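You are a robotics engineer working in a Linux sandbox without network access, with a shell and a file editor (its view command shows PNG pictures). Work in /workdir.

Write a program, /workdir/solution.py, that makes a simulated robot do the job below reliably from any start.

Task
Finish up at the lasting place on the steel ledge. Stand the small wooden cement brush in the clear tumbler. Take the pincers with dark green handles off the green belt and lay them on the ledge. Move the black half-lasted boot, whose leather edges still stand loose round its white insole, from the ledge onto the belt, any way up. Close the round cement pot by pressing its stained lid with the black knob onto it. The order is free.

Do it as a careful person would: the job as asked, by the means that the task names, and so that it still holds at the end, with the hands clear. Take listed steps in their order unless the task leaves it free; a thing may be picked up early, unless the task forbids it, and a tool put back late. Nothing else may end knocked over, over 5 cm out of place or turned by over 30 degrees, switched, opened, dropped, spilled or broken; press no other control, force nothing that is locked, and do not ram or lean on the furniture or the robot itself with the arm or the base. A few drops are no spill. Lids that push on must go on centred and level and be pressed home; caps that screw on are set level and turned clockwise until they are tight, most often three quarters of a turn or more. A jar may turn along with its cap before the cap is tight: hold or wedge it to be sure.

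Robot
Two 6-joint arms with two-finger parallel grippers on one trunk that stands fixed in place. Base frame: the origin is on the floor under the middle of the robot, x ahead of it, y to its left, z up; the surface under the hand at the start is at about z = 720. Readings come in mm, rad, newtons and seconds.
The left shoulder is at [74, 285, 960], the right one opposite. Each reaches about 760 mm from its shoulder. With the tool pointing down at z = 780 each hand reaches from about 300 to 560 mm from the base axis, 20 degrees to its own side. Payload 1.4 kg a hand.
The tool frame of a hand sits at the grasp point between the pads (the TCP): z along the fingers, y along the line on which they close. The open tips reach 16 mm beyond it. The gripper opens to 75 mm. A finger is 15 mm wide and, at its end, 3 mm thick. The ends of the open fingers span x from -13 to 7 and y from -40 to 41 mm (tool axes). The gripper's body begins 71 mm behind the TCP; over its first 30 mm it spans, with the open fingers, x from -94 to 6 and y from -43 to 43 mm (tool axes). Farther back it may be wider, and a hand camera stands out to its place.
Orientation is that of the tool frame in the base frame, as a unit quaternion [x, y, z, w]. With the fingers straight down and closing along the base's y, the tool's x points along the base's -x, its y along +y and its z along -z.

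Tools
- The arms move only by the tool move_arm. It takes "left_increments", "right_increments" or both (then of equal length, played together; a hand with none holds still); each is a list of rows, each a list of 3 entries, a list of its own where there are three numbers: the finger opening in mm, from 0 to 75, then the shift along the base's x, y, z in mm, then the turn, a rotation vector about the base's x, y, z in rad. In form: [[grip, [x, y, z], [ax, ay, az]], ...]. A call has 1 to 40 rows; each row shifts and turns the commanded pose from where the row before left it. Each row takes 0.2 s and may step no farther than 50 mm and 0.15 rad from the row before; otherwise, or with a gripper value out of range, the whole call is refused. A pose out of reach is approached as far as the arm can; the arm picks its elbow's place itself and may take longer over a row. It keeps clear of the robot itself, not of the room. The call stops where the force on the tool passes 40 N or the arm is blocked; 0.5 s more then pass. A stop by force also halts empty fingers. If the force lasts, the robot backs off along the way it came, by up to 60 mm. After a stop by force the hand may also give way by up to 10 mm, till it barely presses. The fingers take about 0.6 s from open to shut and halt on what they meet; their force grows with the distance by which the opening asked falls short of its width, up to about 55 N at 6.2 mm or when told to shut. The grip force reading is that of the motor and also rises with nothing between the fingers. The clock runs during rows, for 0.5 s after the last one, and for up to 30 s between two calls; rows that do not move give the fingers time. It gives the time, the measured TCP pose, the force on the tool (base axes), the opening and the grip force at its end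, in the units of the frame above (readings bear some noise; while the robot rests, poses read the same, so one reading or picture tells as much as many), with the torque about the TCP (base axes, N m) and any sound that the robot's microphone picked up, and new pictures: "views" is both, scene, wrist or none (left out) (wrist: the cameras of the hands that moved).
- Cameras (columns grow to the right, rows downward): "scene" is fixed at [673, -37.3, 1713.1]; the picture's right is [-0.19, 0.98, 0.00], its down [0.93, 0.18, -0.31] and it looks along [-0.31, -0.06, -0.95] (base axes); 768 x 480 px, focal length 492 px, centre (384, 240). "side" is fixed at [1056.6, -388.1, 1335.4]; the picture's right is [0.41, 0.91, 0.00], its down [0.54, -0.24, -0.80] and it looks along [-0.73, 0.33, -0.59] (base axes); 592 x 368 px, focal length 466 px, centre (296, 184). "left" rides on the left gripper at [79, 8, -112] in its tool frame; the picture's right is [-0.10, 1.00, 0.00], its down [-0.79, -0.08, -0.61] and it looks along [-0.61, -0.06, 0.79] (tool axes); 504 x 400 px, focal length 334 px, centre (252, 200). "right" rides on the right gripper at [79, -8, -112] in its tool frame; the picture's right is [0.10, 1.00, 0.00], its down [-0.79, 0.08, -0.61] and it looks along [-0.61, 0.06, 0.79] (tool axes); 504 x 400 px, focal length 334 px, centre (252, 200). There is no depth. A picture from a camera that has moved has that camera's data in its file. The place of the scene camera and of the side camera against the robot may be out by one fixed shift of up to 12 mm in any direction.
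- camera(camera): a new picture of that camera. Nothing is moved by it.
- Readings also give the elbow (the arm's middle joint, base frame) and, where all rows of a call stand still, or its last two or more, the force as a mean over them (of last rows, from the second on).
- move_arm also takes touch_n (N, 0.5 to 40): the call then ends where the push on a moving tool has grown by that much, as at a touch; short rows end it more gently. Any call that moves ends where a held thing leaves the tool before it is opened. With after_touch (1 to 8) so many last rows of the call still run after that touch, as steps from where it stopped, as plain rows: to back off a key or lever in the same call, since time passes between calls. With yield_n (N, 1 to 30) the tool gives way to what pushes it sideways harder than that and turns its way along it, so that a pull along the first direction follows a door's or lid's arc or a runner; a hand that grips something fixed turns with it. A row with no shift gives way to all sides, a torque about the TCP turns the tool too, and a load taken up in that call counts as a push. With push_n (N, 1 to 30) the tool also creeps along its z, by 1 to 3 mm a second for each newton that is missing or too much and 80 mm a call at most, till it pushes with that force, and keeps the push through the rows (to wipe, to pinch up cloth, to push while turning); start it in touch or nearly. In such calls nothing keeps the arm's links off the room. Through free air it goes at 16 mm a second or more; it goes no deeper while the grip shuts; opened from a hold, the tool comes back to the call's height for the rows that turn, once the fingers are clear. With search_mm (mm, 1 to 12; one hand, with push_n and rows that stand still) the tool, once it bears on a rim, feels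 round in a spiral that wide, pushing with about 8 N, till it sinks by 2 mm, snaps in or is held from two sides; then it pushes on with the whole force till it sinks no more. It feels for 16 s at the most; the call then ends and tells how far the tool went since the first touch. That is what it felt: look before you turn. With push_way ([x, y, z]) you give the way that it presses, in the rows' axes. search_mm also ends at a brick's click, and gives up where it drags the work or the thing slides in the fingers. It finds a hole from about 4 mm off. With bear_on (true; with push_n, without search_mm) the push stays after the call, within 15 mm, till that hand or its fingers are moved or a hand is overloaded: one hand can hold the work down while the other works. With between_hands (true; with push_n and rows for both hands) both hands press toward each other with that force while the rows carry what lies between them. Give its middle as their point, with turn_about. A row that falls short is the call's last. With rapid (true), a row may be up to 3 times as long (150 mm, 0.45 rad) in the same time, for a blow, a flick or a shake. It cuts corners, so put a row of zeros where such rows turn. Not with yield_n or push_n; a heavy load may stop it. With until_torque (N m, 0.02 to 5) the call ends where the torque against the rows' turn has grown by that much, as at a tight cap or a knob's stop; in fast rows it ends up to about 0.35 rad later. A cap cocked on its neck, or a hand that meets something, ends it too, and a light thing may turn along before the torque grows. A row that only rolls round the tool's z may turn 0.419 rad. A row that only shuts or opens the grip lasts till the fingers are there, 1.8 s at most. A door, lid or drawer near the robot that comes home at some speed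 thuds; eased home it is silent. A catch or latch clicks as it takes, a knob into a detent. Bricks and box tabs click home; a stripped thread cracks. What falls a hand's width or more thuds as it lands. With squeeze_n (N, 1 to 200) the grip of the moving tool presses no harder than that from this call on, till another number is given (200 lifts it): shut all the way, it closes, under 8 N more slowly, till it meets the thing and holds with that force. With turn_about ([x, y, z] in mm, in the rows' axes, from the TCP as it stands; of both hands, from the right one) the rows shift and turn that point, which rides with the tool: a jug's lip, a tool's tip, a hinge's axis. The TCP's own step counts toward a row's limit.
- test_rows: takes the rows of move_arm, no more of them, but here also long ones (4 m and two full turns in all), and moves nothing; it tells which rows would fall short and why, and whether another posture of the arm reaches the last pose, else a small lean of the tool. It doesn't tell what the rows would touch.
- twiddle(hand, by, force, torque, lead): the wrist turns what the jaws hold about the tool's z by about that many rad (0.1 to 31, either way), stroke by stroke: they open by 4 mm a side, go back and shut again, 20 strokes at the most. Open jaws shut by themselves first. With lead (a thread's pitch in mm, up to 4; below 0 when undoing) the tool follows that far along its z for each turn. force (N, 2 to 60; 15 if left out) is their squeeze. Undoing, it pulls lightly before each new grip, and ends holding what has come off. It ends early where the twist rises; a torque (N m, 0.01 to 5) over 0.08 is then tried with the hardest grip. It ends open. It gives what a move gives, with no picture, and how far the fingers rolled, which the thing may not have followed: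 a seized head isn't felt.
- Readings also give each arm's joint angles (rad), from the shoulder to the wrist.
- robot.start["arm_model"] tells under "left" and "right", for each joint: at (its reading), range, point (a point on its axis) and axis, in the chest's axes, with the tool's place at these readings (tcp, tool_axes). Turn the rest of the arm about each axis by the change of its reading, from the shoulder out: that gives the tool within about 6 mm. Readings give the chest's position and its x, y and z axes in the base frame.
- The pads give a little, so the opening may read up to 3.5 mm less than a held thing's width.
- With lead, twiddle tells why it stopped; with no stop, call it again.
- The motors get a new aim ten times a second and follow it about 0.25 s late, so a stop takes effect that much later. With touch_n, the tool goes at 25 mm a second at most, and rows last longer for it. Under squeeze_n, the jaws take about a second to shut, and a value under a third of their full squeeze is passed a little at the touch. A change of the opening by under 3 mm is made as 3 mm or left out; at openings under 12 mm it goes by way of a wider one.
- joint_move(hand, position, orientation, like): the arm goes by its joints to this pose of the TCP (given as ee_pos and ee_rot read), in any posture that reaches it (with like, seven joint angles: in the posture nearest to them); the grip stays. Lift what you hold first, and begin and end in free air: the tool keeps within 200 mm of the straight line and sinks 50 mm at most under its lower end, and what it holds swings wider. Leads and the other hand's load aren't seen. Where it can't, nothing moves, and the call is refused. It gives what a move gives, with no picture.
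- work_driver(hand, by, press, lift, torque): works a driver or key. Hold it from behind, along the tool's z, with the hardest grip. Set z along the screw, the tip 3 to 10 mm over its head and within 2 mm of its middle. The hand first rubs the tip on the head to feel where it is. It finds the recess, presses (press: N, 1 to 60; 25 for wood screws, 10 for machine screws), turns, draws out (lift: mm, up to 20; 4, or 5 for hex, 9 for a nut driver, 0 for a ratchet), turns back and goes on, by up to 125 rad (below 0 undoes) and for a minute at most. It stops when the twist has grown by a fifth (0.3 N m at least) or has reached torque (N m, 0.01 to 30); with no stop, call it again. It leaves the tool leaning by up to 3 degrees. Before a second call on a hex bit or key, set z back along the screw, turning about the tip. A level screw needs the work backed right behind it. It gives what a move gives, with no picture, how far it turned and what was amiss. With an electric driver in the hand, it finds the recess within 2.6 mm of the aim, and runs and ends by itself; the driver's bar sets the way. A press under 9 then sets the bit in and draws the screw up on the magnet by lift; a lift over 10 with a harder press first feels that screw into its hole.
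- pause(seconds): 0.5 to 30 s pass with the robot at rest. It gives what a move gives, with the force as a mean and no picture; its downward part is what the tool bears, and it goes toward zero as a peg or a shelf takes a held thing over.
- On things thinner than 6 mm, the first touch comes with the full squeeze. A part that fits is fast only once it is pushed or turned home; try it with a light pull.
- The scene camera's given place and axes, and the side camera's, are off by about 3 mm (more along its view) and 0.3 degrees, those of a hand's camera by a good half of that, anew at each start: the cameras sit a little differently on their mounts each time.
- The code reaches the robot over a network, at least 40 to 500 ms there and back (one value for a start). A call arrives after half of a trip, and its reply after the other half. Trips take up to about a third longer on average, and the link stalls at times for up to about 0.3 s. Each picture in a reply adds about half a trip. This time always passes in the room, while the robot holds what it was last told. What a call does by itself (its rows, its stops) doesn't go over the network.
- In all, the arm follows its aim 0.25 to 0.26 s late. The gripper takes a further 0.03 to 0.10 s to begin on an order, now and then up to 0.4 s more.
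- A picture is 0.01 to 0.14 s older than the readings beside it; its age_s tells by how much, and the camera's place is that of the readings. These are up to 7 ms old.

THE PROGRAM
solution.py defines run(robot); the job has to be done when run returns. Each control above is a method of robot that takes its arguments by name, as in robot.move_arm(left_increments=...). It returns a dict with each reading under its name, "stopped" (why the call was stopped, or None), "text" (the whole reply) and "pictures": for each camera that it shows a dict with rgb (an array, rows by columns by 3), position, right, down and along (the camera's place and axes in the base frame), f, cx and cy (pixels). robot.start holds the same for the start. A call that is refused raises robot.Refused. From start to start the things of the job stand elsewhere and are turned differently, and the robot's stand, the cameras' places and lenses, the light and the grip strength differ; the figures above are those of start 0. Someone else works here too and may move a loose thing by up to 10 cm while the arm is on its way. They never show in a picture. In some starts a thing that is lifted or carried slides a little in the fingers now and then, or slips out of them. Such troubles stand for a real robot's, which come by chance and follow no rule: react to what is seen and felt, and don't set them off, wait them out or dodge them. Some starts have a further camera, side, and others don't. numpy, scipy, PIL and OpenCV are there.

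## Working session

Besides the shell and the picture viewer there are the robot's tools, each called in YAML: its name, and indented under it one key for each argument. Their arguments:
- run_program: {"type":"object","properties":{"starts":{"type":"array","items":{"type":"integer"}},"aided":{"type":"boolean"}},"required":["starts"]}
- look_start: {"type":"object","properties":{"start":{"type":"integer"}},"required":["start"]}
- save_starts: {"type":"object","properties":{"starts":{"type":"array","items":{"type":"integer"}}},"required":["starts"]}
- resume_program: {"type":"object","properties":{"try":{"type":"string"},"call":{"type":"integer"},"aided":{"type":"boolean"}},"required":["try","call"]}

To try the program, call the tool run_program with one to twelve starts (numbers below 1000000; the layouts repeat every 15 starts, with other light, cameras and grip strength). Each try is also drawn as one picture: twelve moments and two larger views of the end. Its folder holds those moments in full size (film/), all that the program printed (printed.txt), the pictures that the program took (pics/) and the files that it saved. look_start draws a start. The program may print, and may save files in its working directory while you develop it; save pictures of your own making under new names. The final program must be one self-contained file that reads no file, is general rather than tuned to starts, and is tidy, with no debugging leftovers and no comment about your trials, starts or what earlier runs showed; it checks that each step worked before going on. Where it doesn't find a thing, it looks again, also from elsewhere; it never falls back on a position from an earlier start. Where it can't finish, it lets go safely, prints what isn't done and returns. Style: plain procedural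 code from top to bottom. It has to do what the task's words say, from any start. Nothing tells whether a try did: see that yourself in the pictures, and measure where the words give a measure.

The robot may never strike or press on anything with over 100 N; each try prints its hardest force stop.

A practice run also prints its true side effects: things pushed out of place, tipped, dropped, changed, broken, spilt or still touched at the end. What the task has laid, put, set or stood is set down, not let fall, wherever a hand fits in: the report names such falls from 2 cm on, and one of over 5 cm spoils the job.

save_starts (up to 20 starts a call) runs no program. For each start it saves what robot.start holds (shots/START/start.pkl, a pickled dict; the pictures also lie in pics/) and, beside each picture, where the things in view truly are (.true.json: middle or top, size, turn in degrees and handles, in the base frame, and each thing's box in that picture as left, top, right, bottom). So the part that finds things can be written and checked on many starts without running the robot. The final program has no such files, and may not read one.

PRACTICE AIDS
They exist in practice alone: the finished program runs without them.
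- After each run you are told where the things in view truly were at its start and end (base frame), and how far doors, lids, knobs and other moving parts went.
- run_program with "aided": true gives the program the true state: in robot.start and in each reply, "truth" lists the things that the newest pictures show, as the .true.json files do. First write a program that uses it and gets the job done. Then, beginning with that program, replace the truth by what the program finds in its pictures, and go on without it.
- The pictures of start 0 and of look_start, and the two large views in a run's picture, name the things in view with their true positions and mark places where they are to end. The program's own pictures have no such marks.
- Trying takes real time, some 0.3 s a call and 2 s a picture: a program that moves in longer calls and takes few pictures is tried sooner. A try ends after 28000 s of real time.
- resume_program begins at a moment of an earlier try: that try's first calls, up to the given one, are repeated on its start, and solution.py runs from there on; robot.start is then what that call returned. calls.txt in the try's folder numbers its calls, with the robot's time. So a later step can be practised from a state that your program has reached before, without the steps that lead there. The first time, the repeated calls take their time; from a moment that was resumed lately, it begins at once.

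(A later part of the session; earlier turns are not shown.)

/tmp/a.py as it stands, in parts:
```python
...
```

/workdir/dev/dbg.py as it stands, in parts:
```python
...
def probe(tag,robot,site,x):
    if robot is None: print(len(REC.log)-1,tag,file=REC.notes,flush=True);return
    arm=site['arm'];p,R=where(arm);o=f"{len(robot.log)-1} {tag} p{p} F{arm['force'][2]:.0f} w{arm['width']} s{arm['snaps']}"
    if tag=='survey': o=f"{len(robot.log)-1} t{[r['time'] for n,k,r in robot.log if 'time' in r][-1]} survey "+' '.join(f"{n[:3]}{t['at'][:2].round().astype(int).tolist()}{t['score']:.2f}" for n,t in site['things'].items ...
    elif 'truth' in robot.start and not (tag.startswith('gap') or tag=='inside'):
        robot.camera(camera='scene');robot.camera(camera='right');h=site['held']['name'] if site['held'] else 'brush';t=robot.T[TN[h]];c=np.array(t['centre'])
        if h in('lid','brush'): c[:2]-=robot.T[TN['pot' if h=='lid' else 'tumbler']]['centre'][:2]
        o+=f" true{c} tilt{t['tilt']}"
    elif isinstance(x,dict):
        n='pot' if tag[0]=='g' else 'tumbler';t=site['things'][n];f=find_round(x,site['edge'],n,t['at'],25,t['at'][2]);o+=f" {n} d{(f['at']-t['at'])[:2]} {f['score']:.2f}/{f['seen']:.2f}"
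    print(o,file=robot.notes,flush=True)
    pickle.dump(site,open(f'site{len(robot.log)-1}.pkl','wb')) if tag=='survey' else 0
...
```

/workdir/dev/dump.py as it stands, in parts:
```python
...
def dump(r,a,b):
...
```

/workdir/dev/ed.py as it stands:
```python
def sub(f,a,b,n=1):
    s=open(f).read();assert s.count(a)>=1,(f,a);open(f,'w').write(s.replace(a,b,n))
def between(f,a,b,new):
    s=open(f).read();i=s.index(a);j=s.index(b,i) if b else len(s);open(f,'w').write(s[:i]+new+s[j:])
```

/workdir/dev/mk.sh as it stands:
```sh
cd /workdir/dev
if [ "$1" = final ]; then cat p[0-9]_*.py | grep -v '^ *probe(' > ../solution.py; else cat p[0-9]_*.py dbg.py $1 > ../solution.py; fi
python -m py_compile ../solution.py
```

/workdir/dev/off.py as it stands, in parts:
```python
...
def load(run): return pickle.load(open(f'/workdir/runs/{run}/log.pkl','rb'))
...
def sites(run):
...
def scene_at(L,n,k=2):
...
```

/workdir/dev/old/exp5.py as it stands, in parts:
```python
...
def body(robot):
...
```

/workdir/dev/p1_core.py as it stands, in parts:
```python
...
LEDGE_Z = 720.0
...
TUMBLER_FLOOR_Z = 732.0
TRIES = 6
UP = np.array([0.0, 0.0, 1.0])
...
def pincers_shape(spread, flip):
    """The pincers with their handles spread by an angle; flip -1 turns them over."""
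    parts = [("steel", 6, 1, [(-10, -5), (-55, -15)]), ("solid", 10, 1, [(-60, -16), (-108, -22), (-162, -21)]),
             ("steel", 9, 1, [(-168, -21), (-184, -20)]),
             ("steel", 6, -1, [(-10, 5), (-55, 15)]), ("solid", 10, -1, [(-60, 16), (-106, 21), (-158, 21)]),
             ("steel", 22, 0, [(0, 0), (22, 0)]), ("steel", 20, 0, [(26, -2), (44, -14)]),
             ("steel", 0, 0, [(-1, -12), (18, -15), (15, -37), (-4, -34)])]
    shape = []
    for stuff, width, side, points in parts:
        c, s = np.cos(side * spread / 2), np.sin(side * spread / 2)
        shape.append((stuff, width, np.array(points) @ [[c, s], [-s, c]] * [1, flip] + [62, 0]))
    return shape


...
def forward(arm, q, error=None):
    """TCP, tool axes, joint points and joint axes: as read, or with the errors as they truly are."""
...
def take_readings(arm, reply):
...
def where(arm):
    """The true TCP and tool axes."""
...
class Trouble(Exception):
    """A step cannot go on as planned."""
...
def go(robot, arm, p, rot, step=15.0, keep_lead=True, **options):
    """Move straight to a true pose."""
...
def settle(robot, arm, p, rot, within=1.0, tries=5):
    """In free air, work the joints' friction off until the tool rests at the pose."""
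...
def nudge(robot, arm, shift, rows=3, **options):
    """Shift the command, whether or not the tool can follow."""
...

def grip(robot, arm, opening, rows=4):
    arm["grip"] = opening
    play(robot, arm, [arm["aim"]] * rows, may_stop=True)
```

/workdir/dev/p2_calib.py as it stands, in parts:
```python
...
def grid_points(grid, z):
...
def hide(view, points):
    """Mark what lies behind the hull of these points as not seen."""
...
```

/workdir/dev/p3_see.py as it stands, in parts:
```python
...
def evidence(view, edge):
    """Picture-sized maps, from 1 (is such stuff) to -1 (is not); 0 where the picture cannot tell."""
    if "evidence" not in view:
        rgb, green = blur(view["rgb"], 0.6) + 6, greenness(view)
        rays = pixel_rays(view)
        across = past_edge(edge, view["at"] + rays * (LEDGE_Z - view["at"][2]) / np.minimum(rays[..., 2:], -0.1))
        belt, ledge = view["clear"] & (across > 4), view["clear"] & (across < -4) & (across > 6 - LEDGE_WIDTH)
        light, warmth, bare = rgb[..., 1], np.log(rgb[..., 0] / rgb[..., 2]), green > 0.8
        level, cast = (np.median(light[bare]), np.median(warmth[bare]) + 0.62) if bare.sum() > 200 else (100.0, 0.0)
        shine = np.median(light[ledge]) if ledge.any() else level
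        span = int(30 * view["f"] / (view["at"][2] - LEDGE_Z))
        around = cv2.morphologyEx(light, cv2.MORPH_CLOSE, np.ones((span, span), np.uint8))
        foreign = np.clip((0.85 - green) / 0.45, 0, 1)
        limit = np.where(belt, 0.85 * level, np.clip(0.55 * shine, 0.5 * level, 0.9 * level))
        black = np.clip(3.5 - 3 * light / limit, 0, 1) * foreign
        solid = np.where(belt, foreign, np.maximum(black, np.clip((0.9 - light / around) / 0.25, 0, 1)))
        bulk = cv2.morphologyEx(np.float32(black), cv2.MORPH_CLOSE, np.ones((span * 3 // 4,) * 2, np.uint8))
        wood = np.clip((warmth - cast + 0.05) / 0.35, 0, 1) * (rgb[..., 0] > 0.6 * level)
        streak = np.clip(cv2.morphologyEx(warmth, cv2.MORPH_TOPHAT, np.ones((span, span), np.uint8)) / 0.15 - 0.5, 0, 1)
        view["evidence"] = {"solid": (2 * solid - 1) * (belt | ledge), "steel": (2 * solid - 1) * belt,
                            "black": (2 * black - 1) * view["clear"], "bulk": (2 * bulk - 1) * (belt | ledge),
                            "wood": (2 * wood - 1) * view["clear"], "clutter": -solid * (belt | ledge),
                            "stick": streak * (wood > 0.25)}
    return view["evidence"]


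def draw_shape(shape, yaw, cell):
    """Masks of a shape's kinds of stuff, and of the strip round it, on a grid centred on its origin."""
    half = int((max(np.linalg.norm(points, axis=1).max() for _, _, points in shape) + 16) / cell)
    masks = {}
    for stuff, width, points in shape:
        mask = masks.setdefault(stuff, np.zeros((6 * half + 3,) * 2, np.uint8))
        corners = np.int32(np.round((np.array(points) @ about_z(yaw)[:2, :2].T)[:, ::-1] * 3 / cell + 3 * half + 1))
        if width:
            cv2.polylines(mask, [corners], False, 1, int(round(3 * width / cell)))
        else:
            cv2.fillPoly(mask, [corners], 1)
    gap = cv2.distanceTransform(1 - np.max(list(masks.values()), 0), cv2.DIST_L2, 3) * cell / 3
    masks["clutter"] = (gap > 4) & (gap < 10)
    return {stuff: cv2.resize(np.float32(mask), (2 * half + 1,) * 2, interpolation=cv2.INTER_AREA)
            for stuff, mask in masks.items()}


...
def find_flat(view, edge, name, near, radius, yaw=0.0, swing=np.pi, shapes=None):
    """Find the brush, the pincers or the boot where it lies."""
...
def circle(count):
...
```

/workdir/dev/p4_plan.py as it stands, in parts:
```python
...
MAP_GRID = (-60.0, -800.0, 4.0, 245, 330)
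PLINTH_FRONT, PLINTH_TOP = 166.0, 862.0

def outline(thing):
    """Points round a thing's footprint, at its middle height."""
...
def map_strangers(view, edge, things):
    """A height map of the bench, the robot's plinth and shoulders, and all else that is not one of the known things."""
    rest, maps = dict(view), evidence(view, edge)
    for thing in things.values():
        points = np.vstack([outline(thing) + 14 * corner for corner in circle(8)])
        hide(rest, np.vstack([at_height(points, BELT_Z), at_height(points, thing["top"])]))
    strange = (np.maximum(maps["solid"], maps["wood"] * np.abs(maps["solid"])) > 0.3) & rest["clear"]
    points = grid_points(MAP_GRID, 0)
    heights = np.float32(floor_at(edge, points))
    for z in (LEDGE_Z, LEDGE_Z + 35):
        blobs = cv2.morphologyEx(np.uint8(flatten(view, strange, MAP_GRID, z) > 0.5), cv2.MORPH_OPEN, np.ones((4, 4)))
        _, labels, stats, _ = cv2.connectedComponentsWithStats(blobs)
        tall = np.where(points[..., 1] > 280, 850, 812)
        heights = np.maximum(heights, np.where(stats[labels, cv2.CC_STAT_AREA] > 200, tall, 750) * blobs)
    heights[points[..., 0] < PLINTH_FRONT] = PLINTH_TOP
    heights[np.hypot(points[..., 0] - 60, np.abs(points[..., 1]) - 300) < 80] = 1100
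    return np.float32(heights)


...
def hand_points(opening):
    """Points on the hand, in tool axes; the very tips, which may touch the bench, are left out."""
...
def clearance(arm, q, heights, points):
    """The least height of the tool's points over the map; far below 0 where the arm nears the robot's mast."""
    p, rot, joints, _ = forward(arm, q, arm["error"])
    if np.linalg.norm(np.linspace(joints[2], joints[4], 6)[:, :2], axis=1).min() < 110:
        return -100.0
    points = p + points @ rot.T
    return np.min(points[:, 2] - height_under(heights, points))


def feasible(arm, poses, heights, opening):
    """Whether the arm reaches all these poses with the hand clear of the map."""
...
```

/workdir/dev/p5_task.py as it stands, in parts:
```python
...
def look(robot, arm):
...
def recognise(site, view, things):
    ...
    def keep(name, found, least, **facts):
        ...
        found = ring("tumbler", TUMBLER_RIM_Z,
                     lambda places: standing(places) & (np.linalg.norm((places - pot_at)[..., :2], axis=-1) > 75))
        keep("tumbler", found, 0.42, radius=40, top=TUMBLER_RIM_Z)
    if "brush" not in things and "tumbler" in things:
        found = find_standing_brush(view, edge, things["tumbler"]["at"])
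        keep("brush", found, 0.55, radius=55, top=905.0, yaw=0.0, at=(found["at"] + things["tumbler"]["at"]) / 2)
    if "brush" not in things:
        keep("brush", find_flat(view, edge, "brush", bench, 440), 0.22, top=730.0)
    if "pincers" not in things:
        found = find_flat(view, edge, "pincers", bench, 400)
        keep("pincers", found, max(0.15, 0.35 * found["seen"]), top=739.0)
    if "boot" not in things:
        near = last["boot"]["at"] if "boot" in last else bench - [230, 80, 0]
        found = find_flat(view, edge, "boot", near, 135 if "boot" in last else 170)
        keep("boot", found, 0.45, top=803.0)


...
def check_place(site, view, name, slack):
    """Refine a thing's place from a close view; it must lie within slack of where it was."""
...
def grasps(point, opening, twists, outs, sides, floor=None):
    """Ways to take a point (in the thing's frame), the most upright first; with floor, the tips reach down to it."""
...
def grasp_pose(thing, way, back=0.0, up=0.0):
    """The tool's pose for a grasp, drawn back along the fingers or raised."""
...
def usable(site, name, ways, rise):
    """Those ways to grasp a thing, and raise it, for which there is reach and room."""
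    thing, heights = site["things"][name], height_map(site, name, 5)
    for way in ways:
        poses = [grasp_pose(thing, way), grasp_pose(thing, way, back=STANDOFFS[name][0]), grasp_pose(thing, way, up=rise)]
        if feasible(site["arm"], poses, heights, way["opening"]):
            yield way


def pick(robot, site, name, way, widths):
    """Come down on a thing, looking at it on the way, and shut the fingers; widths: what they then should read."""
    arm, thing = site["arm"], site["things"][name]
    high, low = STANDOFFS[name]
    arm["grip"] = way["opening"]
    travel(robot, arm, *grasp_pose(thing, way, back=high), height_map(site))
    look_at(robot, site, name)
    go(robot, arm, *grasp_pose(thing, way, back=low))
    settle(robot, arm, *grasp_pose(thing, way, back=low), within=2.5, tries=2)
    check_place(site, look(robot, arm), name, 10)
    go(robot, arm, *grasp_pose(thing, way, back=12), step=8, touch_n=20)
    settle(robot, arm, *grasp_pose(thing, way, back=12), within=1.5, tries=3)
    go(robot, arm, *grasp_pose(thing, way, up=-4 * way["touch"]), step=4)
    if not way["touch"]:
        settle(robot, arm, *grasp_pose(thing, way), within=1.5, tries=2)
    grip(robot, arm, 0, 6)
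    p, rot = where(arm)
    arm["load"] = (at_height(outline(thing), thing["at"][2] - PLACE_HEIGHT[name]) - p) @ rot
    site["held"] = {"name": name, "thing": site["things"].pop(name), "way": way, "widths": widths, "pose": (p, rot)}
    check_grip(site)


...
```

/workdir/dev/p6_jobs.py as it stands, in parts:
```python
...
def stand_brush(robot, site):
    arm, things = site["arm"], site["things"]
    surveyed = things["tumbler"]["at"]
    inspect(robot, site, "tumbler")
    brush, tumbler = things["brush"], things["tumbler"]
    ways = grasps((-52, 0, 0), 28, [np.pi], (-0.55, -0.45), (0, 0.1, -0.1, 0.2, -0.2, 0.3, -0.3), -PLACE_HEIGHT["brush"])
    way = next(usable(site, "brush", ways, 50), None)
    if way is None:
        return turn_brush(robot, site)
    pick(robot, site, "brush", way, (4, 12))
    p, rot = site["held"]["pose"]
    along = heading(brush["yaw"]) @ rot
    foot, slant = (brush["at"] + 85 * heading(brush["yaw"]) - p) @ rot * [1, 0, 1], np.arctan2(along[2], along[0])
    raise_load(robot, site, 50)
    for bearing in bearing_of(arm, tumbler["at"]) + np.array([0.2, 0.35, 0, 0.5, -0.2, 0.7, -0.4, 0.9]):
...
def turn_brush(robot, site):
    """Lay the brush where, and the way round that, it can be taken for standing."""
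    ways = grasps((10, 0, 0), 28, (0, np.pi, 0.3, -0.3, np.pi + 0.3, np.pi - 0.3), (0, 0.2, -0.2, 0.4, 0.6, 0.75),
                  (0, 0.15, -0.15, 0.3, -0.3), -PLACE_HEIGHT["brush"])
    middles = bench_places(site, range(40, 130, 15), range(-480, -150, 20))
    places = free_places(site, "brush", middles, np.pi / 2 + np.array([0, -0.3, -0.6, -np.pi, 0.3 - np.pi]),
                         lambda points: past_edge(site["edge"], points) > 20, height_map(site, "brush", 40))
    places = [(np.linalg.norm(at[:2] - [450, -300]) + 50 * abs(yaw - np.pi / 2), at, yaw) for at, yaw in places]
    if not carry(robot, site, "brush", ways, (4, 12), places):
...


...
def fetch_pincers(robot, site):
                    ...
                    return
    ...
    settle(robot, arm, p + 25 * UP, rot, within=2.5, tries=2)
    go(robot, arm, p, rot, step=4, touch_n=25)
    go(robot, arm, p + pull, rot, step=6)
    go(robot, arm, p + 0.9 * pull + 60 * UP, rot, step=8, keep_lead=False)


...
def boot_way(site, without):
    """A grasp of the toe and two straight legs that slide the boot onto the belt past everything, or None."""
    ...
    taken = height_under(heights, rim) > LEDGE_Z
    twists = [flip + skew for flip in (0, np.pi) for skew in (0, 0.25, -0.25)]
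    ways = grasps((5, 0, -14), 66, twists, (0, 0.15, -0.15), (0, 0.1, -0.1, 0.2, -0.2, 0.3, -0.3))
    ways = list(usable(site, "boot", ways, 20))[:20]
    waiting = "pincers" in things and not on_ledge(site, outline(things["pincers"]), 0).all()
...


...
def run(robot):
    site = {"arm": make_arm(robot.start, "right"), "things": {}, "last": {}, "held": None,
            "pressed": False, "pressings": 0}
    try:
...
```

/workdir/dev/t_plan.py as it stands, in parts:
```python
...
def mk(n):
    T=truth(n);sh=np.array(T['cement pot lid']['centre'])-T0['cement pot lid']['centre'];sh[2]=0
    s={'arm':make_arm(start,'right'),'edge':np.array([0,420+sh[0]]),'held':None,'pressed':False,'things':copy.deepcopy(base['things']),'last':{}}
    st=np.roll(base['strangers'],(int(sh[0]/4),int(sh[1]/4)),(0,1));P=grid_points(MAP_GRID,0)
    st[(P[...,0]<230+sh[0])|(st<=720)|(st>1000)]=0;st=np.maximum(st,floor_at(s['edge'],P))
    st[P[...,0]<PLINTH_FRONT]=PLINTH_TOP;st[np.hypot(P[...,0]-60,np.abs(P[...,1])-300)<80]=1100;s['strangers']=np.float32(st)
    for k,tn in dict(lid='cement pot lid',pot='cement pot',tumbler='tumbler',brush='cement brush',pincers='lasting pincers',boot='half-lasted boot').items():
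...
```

View /tmp/m0.png

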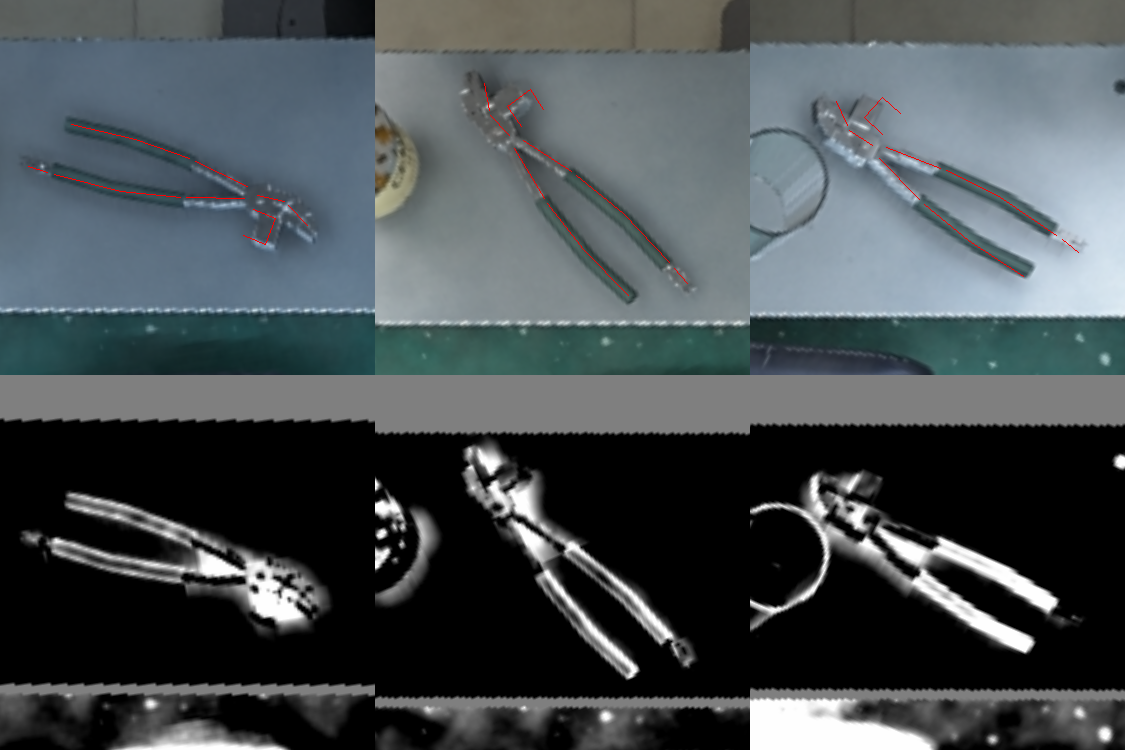

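```bash
cd /workdir/dev && cat > /tmp/e.py <<'E'
exec(open('/workdir/dev/ed.py').read())
between('p3_see.py','        shine = np.median','def draw_shape','''        tint = np.log(light ** 2 / rgb[..., 0] / rgb[..., 2]) / 2
        shine, steel_tint = (np.median(light[ledge]), np.median(tint[ledge])) if ledge.any() else (level, 0.0)
        span = int(30 * view["f"] / (view["at"][2] - LEDGE_Z))
        foreign = np.clip((0.85 - green) / 0.45, 0, 1)
        limit = np.where(belt, 0.85 * level, np.clip(0.55 * shine, 0.5 * level, 0.9 * level))
        black = np.clip(3.5 - 3 * light / limit, 0, 1) * foreign
        handle = np.where(belt, foreign, np.clip((tint - steel_tint - 0.04) / 0.05, 0, 1))
        solid = np.where(belt, foreign, np.maximum(black, handle))
        bulk = cv2.morphologyEx(np.float32(black), cv2.MORPH_CLOSE, np.ones((span * 3 // 4,) * 2, np.uint8))
        wood = np.clip((warmth - cast + 0.05) / 0.35, 0, 1) * (rgb[..., 0] > 0.6 * level)
        streak = np.clip(cv2.morphologyEx(warmth, cv2.MORPH_TOPHAT, np.ones((span, span), np.uint8)) / 0.15 - 0.5, 0, 1)
        bench = belt | ledge
        view["evidence"] = {"handle": (2 * handle - 1) * bench, "steel": (2 * foreign - 1) * belt,
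                            "black": (2 * black - 1) * view["clear"], "bulk": (2 * bulk - 1) * bench,
                            "wood": (2 * wood - 1) * view["clear"], "stick": streak * (wood > 0.25),
                            "clutter": -solid * bench, "strange": np.maximum(solid, wood) * bench}
    return view["evidence"]


''')
s=open('p1_core.py').read().replace('("solid", 10','("handle", 10');open('p1_core.py','w').write(s)
sub('p4_plan.py','''    rest, maps = dict(view), evidence(view, edge)
''','''    rest = dict(view)
''')
sub('p4_plan.py','''(np.maximum(maps["solid"], maps["wood"] * np.abs(maps["solid"])) > 0.3) & rest["clear"]''','''(evidence(view, edge)["strange"] > 0.65) & rest["clear"]''')
E
python /tmp/e.py; sed -i "s/'solid'/'handle'/" /tmp/a.py; python /tmp/a.py; cat > /tmp/b.py <<'E'
exec(open('/workdir/dev/off.py').read())
for r in sorted(os.listdir('/workdir/runs')):
    if not glob.glob(f'/workdir/runs/{r}/site*.pkl') or int(r[:3]) not in (20,21): continue
    L=load(r);S=sites(r);o=[]
    for n,s in (S[0],S[-1]):
        sc=scene_at(L,n);e=s['edge'];c=np.array([np.polyval(e,-150)+90,-150,0])
        f=find_flat(sc,e,'pincers',c,400)
        v=dict(sc);v.pop('evidence');hide(v,outline(f)+0);hide(v,np.vstack([outline(f)+20*k for k in circle(8)]))
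        g=find_flat(v,e,'pincers',c,400)
        o.append('%.2f/%.2f %s next %.2f/%.2f'%(f['score'],f['seen'],f['at'][:2].round(),g['score'],g['seen']))
    print(r,o)
E
python /tmp/b.py
```

```text
021_start126 0.31626152992248535 0.4565575 [ 371. -191.  730.]
021_start122 0.3416071832180023 0.45460176 [ 318. -241.  730.]
021_start124 0.29321739077568054 0.45582443 [378. 192. 730.]
020_start101 ['0.70/1.00 [ 608. -130.] next 0.21/1.00', '0.35/0.46 [ 318. -206.] next 0.20/1.00']
020_start102 ['0.72/1.00 [ 603. -108.] next 0.19/1.00', '0.72/1.00 [ 603. -108.] next 0.19/1.00']
020_start103 ['0.69/1.00 [ 658. -112.] next 0.22/1.00', '0.69/1.00 [ 658. -112.] next 0.23/1.00']
020_start115 ['0.70/1.00 [ 552. -139.] next 0.21/1.00', '0.36/0.46 [266. 180.] next 0.21/1.00']
020_start117 ['0.62/1.00 [ 609. -119.] next 0.21/1.00', '0.62/1.00 [ 609. -119.] next 0.21/1.00']
021_start122 ['0.71/1.00 [ 699. -151.] next 0.23/1.00', '0.34/0.45 [ 318. -241.] next 0.23/1.00']
021_start124 ['0.65/1.00 [ 626. -225.] next 0.20/1.00', '0.29/0.46 [378. 191.] next 0.20/1.00']
021_start126 ['0.61/1.00 [ 629. -228.] next 0.23/1.00', '0.32/0.46 [ 371. -191.] next 0.23/1.00']
021_start130 ['0.64/1.00 [ 554. -138.] next 0.20/1.00', '0.25/0.46 [ 270. -196.] next 0.20/1.00']
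021_start132 ['0.68/1.00 [ 595. -123.] next 0.22/1.00', '0.70/1.00 [ 550. -347.] next 0.22/1.00']
021_start133 ['0.65/1.00 [ 654. -107.] next 0.22/1.00', '0.37/0.46 [ 314. -172.] next 0.22/1.00']
```

View /tmp/m0.png

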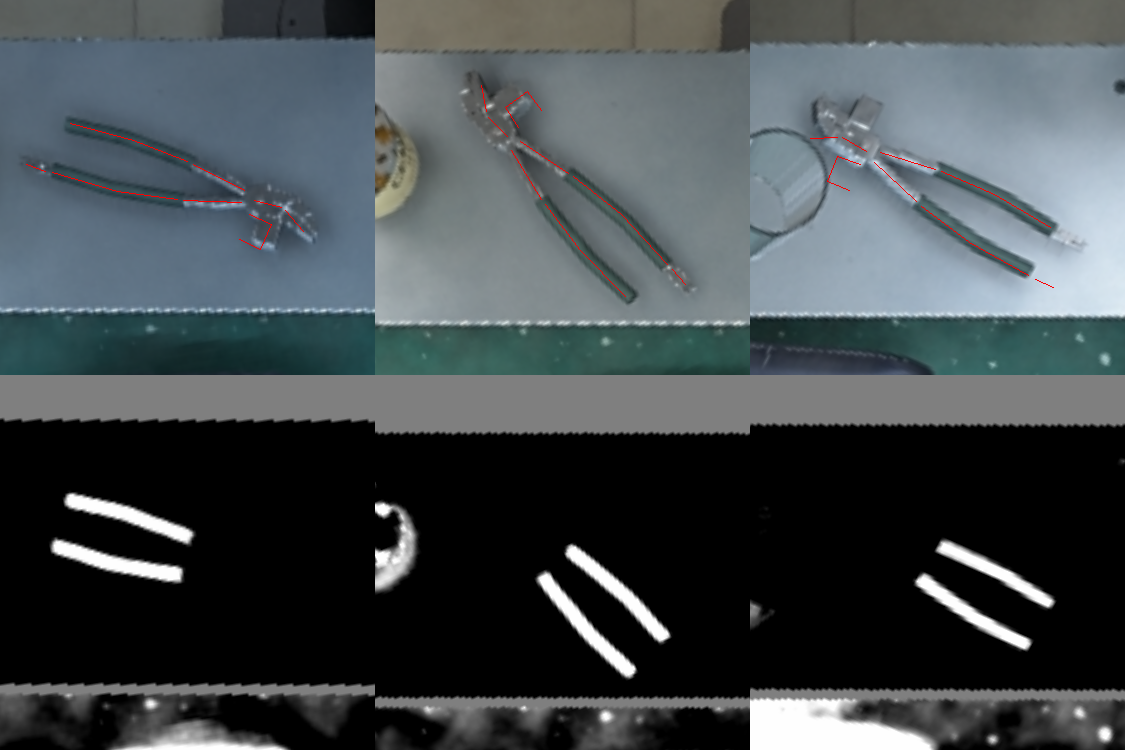

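```bash
cd /workdir/dev && cat > /tmp/a.py <<'E'
exec(open('/workdir/dev/off.py').read())
for r,i in (('021_start130',196),('020_start115',174),('021_start133',185),('021_start122',232)):
    L=load(r);arm=sites(r)[-1][1]['arm'];take_readings(arm,L[i][2]);p,R=arm['read'];H=hand_points(66);P=p+H@R.T
    print(r,p,where(arm)[0],np.degrees(arm['q']).round())
    for z in (800,830,860,890,920,960):
        m=P[:,2]<z;k=np.flatnonzero(m)[P[m,0].argmin()];print('   ',z,P[k].round(),H[k].round())
L=load('021_start130');print(L[196][2]['text'][:600])
E
python /tmp/a.py
```

```text
021_start130 [ 221.1 -252.4  791. ] [ 230.7 -267.8  797.4] [ 30.  11. 144.  37.  90. -66.]
    800 [ 183. -244.  788.] [-13.  36.   9.]
    830 [ 174. -218.  828.] [-36.  50. -31.]
    860 [ 169. -200.  854.] [-52.  58. -58.]
    890 [ 166. -191.  867.] [-60.  63. -71.]
    920 [ 166. -191.  867.] [-60.  63. -71.]
    960 [ 166. -191.  867.] [-60.  63. -71.]
020_start115 [ 216.5 -292.8  752. ] [ 217.4 -300.2  754.1] [-10.  20. 146.  28.  93.  71.]
    800 [ 176. -297.  794.] [  4. -50. -31.]
    830 [ 174. -298.  822.] [  4. -58. -58.]
    860 [ 173. -299.  836.] [  4. -63. -71.]
    890 [ 173. -299.  836.] [  4. -63. -71.]
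    920 [ 173. -299.  836.] [  4. -63. -71.]
    960 [ 173. -299.  836.] [  4. -63. -71.]
021_start133 [ 271.1 -309.9  757.7] [ 266.1 -305.5  753.9] [-13.  19. 142.  25.  92.  78.]
    800 [ 225. -305.  794.] [  4. -50. -31.]
    830 [ 219. -305.  822.] [  4. -58. -58.]
    860 [ 217. -305.  835.] [  4. -63. -71.]
    890 [ 217. -305.  835.] [  4. -63. -71.]
    920 [ 217. -305.  835.] [  4. -63. -71.]
    960 [ 217. -305.  835.] [  4. -63. -71.]
021_start122 [ 286.7 -252.   756.5] [ 288.5 -246.9  754.9] [  0.  17. 145.  17.  89.  85.]
    800 [ 237. -302.  799.] [-44. -54. -44.]
    830 [ 223. -255.  827.] [  4. -63. -71.]
    860 [ 223. -255.  827.] [  4. -63. -71.]
    890 [ 223. -255.  827.] [  4. -63. -71.]
    920 [ 223. -255.  827.] [  4. -63. -71.]
    960 [ 223. -255.  827.] [  4. -63. -71.]
time: 402.8
left_ee_pos: [173.1, 561.2, 977.9]
left_ee_rot: [-0.523, 0.853, 0.0, 0.0]
left_contact_force: [0.3, -0.4, -0.1]
left_ft_torque: [-0.01, 0.0, 0.01]
left_width: 74.9
left_grip_force: 0.0
left_joint angles: [-1.154, 0.215, 0.0, 1.593, 1.332, 1.571, -0.054]
left_elbow: [90.9, 370.1, 1218.0]
right_ee_pos: [221.1, -252.4, 791.0]
right_ee_rot: [0.737, -0.668, -0.033, 0.097]
right_contact_force: [-1.3, 0.5, 1.1]
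right_ft_torque: [0.01, 0.02, -0.03]
right_width: 67.2
right_grip_force: 0.3
right_joint angles: [0.525, 0.197, 0.0, 2.505, 0.646, 1.567, -1.141]
right_elbow: [122.1, -264.1, 1218.
```

```bash
cd /workdir/dev && cat > /tmp/e.py <<'E'
exec(open('/workdir/dev/ed.py').read())
sub('p3_see.py','"handle": (2 * handle - 1) * bench,','"handle": (2 * handle - 1) * (belt + 2.0 * ledge),')
sub('p3_see.py','''        view["evidence"] = {"handle": (2 * handle - 1) * (belt + 2.0 * ledge), "steel": (2 * foreign - 1) * belt,
''','''        view["evidence"] = {"steel": (2 * foreign - 1) * belt,
                            "handle": (2 * handle - 1) * (belt + 2.0 * ledge),  # on the ledge, the steel does not show
''')
sub('p5_task.py','''    if "pincers" not in things:
        found = find_flat(view, edge, "pincers", bench, 400)
        keep("pincers", found, max(0.15, 0.35 * found["seen"]), top=739.0)
''','''    if "pincers" not in things and "pincers" in last:
        keep("pincers", find_flat(view, edge, "pincers", last["pincers"]["at"], 40, last["pincers"]["yaw"], 0.6), 0.5, top=739.0)
    if "pincers" not in things:
        keep("pincers", find_flat(view, edge, "pincers", bench, 420), 0.42, top=739.0)
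''')
sub('p1_core.py','''def grip(robot, arm, opening, rows=4):''','''def touch_down(robot, arm, z):
    """Lead the tool down till it bears on the bench, which it should meet at the height z."""
    for _ in range(7):
        if where(arm)[0][2] < z - 7 or arm["force"][2] > 8:
            break
        nudge(robot, arm, -4 * UP, 2)


def grip(robot, arm, opening, rows=4):''')
sub('p4_plan.py','''    """The least height of the tool's points over the map; far below 0 where the arm nears the robot's mast."""
    p, rot, joints, _ = forward(arm, q, arm["error"])
    if np.linalg.norm(np.linspace(joints[2], joints[4], 6)[:, :2], axis=1).min() < 110:
        return -100.0
    points = p + points @ rot.T
''','''    """The least height of the tool's points over the map; far below 0 where the arm nears the robot's own body."""
    p, rot, joints, _ = forward(arm, q, arm["error"])
    if np.linalg.norm(np.linspace(joints[2], joints[4], 6)[:, :2], axis=1).min() < 110:
        return -100.0
    if p[0] < 400:
        p_read, rot_read = forward(arm, q)[:2]
        if np.any(np.all((p_read + points @ rot_read.T)[:, ::2] < [PLINTH_FRONT, PLINTH_TOP], axis=1)):
            return -100.0
    points = p + points @ rot.T
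''')
sub('p4_plan.py','PLINTH_FRONT, PLINTH_TOP = 166.0, 862.0','PLINTH_FRONT, PLINTH_TOP = 173.0, 870.0')
sub('p4_plan.py','heights[points[..., 0] < PLINTH_FRONT] = PLINTH_TOP','heights[points[..., 0] < PLINTH_FRONT - 20] = PLINTH_TOP')
sub('t_plan.py','P[...,0]<PLINTH_FRONT]','P[...,0]<PLINTH_FRONT-20]')
sub('p5_task.py','''    check_place(site, look(robot, arm), name, 10)
    go(robot, arm, *grasp_pose(thing, way, back=12), step=8, touch_n=20)
    settle(robot, arm, *grasp_pose(thing, way, back=12), within=1.5, tries=3)
    go(robot, arm, *grasp_pose(thing, way, up=-4 * way["touch"]), step=4)
    if not way["touch"]:
        settle(robot, arm, *grasp_pose(thing, way), within=1.5, tries=2)
    grip(robot, arm, 0, 6)
''','''    check_place(site, look(robot, arm), name, 20)
    go(robot, arm, *grasp_pose(thing, way, back=12), step=8, touch_n=20)
    settle(robot, arm, *grasp_pose(thing, way, back=12), within=2.5 if way["touch"] else 1.5, tries=3)
    p, rot = grasp_pose(thing, way)
    go(robot, arm, p, rot, step=4)
    if way["touch"]:
        touch_down(robot, arm, p[2])
    else:
        settle(robot, arm, p, rot, within=1.5, tries=2)
    probe('down %s' % (where(arm)[0] - p), robot, site, None)
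    if where(arm)[0][2] > p[2] + 9:
        site["barred"].append(rot)
        raise Trouble("the fingers do not get down round the %s" % name)
    grip(robot, arm, 0, 6)
''')
sub('p5_task.py','''        if feasible(site["arm"], poses, heights, way["opening"]):
            yield way
''','''        barred = any(np.abs(poses[0][1] - rot).max() < 0.04 for rot in site["barred"])
        if not barred and feasible(site["arm"], poses, heights, way["opening"]):
            yield way
''')
sub('p6_jobs.py','''"held": None,
            "pressed"''','''"held": None, "barred": [],
            "pressed"''')
sub('t_plan.py',"'held':None,","'held':None,'barred':[],")
sub('p6_jobs.py','''    go(robot, arm, p, rot, step=4, touch_n=25)
    go(robot, arm, p + pull, rot, step=6)
''','''    go(robot, arm, p, rot, step=4, touch_n=25)
    touch_down(robot, arm, p[2])
    go(robot, arm, where(arm)[0] + pull, rot, step=6)
''')
sub('p6_jobs.py','''    twists = [flip + skew for flip in (0, np.pi) for skew in (0, 0.25, -0.25)]
    ways = grasps((5, 0, -14), 66, twists, (0, 0.15, -0.15), (0, 0.1, -0.1, 0.2, -0.2, 0.3, -0.3))
''','''    ways = grasps((6, 4, -14), 64, (0, 0.2, -0.2), (0, -0.15, 0.1), (0, 0.1, -0.1, 0.2, -0.2, 0.3, -0.3, 0.4, -0.4))
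''')
sub('p6_jobs.py','''    brush, tumbler = things["brush"], things["tumbler"]
''','''    brush, tumbler = things["brush"], things["tumbler"]
    tumbler["at"] = (tumbler["at"] + surveyed) / 2
''')
sub('p6_jobs.py','''np.pi / 2 + np.array([0, -0.3, -0.6, -np.pi, 0.3 - np.pi]),''','''(1.1, 0.8, 1.4, 1.6, -1.6, -1.3),''')
sub('p6_jobs.py','''+ 50 * abs(yaw - np.pi / 2), at, yaw)''','''+ 150 * abs(yaw - 1.1), at, yaw)''')
sub('p1_core.py','TRIES = 6','TRIES = 8')
sub('dbg.py','TRIES=4','TRIES=6')
sub('dbg.py',"w{arm['width']} s{arm['snaps']}","w{arm['width']} s{arm['snaps']}")
sub('p5_task.py','''    site["held"] = {"name"''','''    probe('shut %.1f' % arm["width"], None, site, None)
    site["held"] = {"name"''')
E
python /tmp/e.py; python t_plan.py | cut -c1-200 | sed 's/pot\[[^]]*\]//'; cat > /tmp/a.py <<'E'
import sys;sys.path.insert(0,'/workdir/dev')
from t_plan import *
for r,k in (('020_start115',3),('021_start130',5),('021_start122',4)):
    s=sites(r)[k][1];s['barred']=[];st=s['strangers'];P=grid_points(MAP_GRID,0);st[(P[...,0]>=153)&(st==862)]=720
    pl=boot_way(s,None);print(r,k,pl and (grasp_pose(s['things']['boot'],pl[0])[1][:,2].round(2).tolist(),pl[1].tolist()),flush=True)
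E
python /tmp/a.py
```

```text
0 sh[0. 0.]  pin[ 609. -128.] -170 | lid t0.1 sw-0.3 | boot: pin t0.4 2s | lay: pin t0.4 1s
1 sh[0. 0.]  pin[ 577. -117.] -15 | lid t0.1 sw-0.1 | boot: pin t0.3 2s | lay: pin t0.3 1s
2 sh[0. 0.]  pin[ 692. -154.] -138 | lid t0.1 sw-0.2 | boot: pin t0.76 2s | lay: pin t0.7 1s
3 sh[0. 0.]  pin[ 607. -213.] 117 | lid t0.1 sw-0.1 | boot: pin t0.12 2s | lay: pin t0.12 1s
4 sh[ 50. -50.]  pin[ 615. -219.] -104 | lid t0.17 sw-0.3 | boot: pin t0.12 3s | lay: pin t0.12 1s
5 sh[50. 50.]  pin[ 579. -127.] -74 | lid t0.1 sw-0.0 | boot: pin t0.12 3s | lay: pin t0.12 1s
6 sh[50.  0.]  pin[ 622. -225.] 99 | lid t0.17 sw-0.1 | boot: pin t0.4 3s | lay: pin t0.4 1s
7 sh[0. 0.]  pin[ 589. -101.] 155 | lid t0.1 sw-0.4 | boot: boo t0.1 1s | lay: pin t0.4 1s
8 sh[0. 0.]  pin[ 654. -153.] 173 | lid t0.1 sw-0.4 | boot: pin t0.6 3s | lay: pin t0.6 1s
9 sh[0. 0.]  pin[ 589. -134.] -37 | lid t0.1 sw0.2 | boot: pin t0.4 2s | lay: pin t0.4 1s
10 sh[-50.   0.]  pin[ 549. -130.] -161 | lid t0.1 sw-0.3 | boot: pin t0.2 2s | lay: pin t0.2 1s
11 sh[  0. -50.]  pin[ 603. -123.] 175 | lid t0.1 sw-0.3 | boot: boo t0.15 1s | lay: pin t0.4 1s
12 sh[50. 50.]  pin[ 608. -116.] 108 | lid t0.1 sw-0.3 | boot: pin t0.7 3s | lay: pin t0.76 1s
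13 sh[  0. -50.]  pin[ 657. -110.] -174 | lid t0.1 sw-0.2 | boot: boo t0.1 1s | lay: pin t0.6 1s
14 sh[  0. -50.]  pin[ 557. -158.] 170 | lid t0.1 sw-0.3 | boot: boo t0.1 1s | lay: pin t0.2 1s
020_start115 3 ([-0.29, -0.05, -0.96], [[0.0, 0.0, 0.0], [263.37972628605917, 0.0, 0.0]])
021_start130 5 ([-0.29, -0.02, -0.96], [[0.0, 0.0, 0.0], [244.31257304469477, 0.0, 0.0]])
021_start122 4 ([-0.1, -0.0, -1.0], [[0.0, 0.0, 0.0], [243.59527602316587, 0.0, 0.0]])
```

```bash
cd /workdir/dev
sh mk.sh && echo ok
```

```text
ok
```

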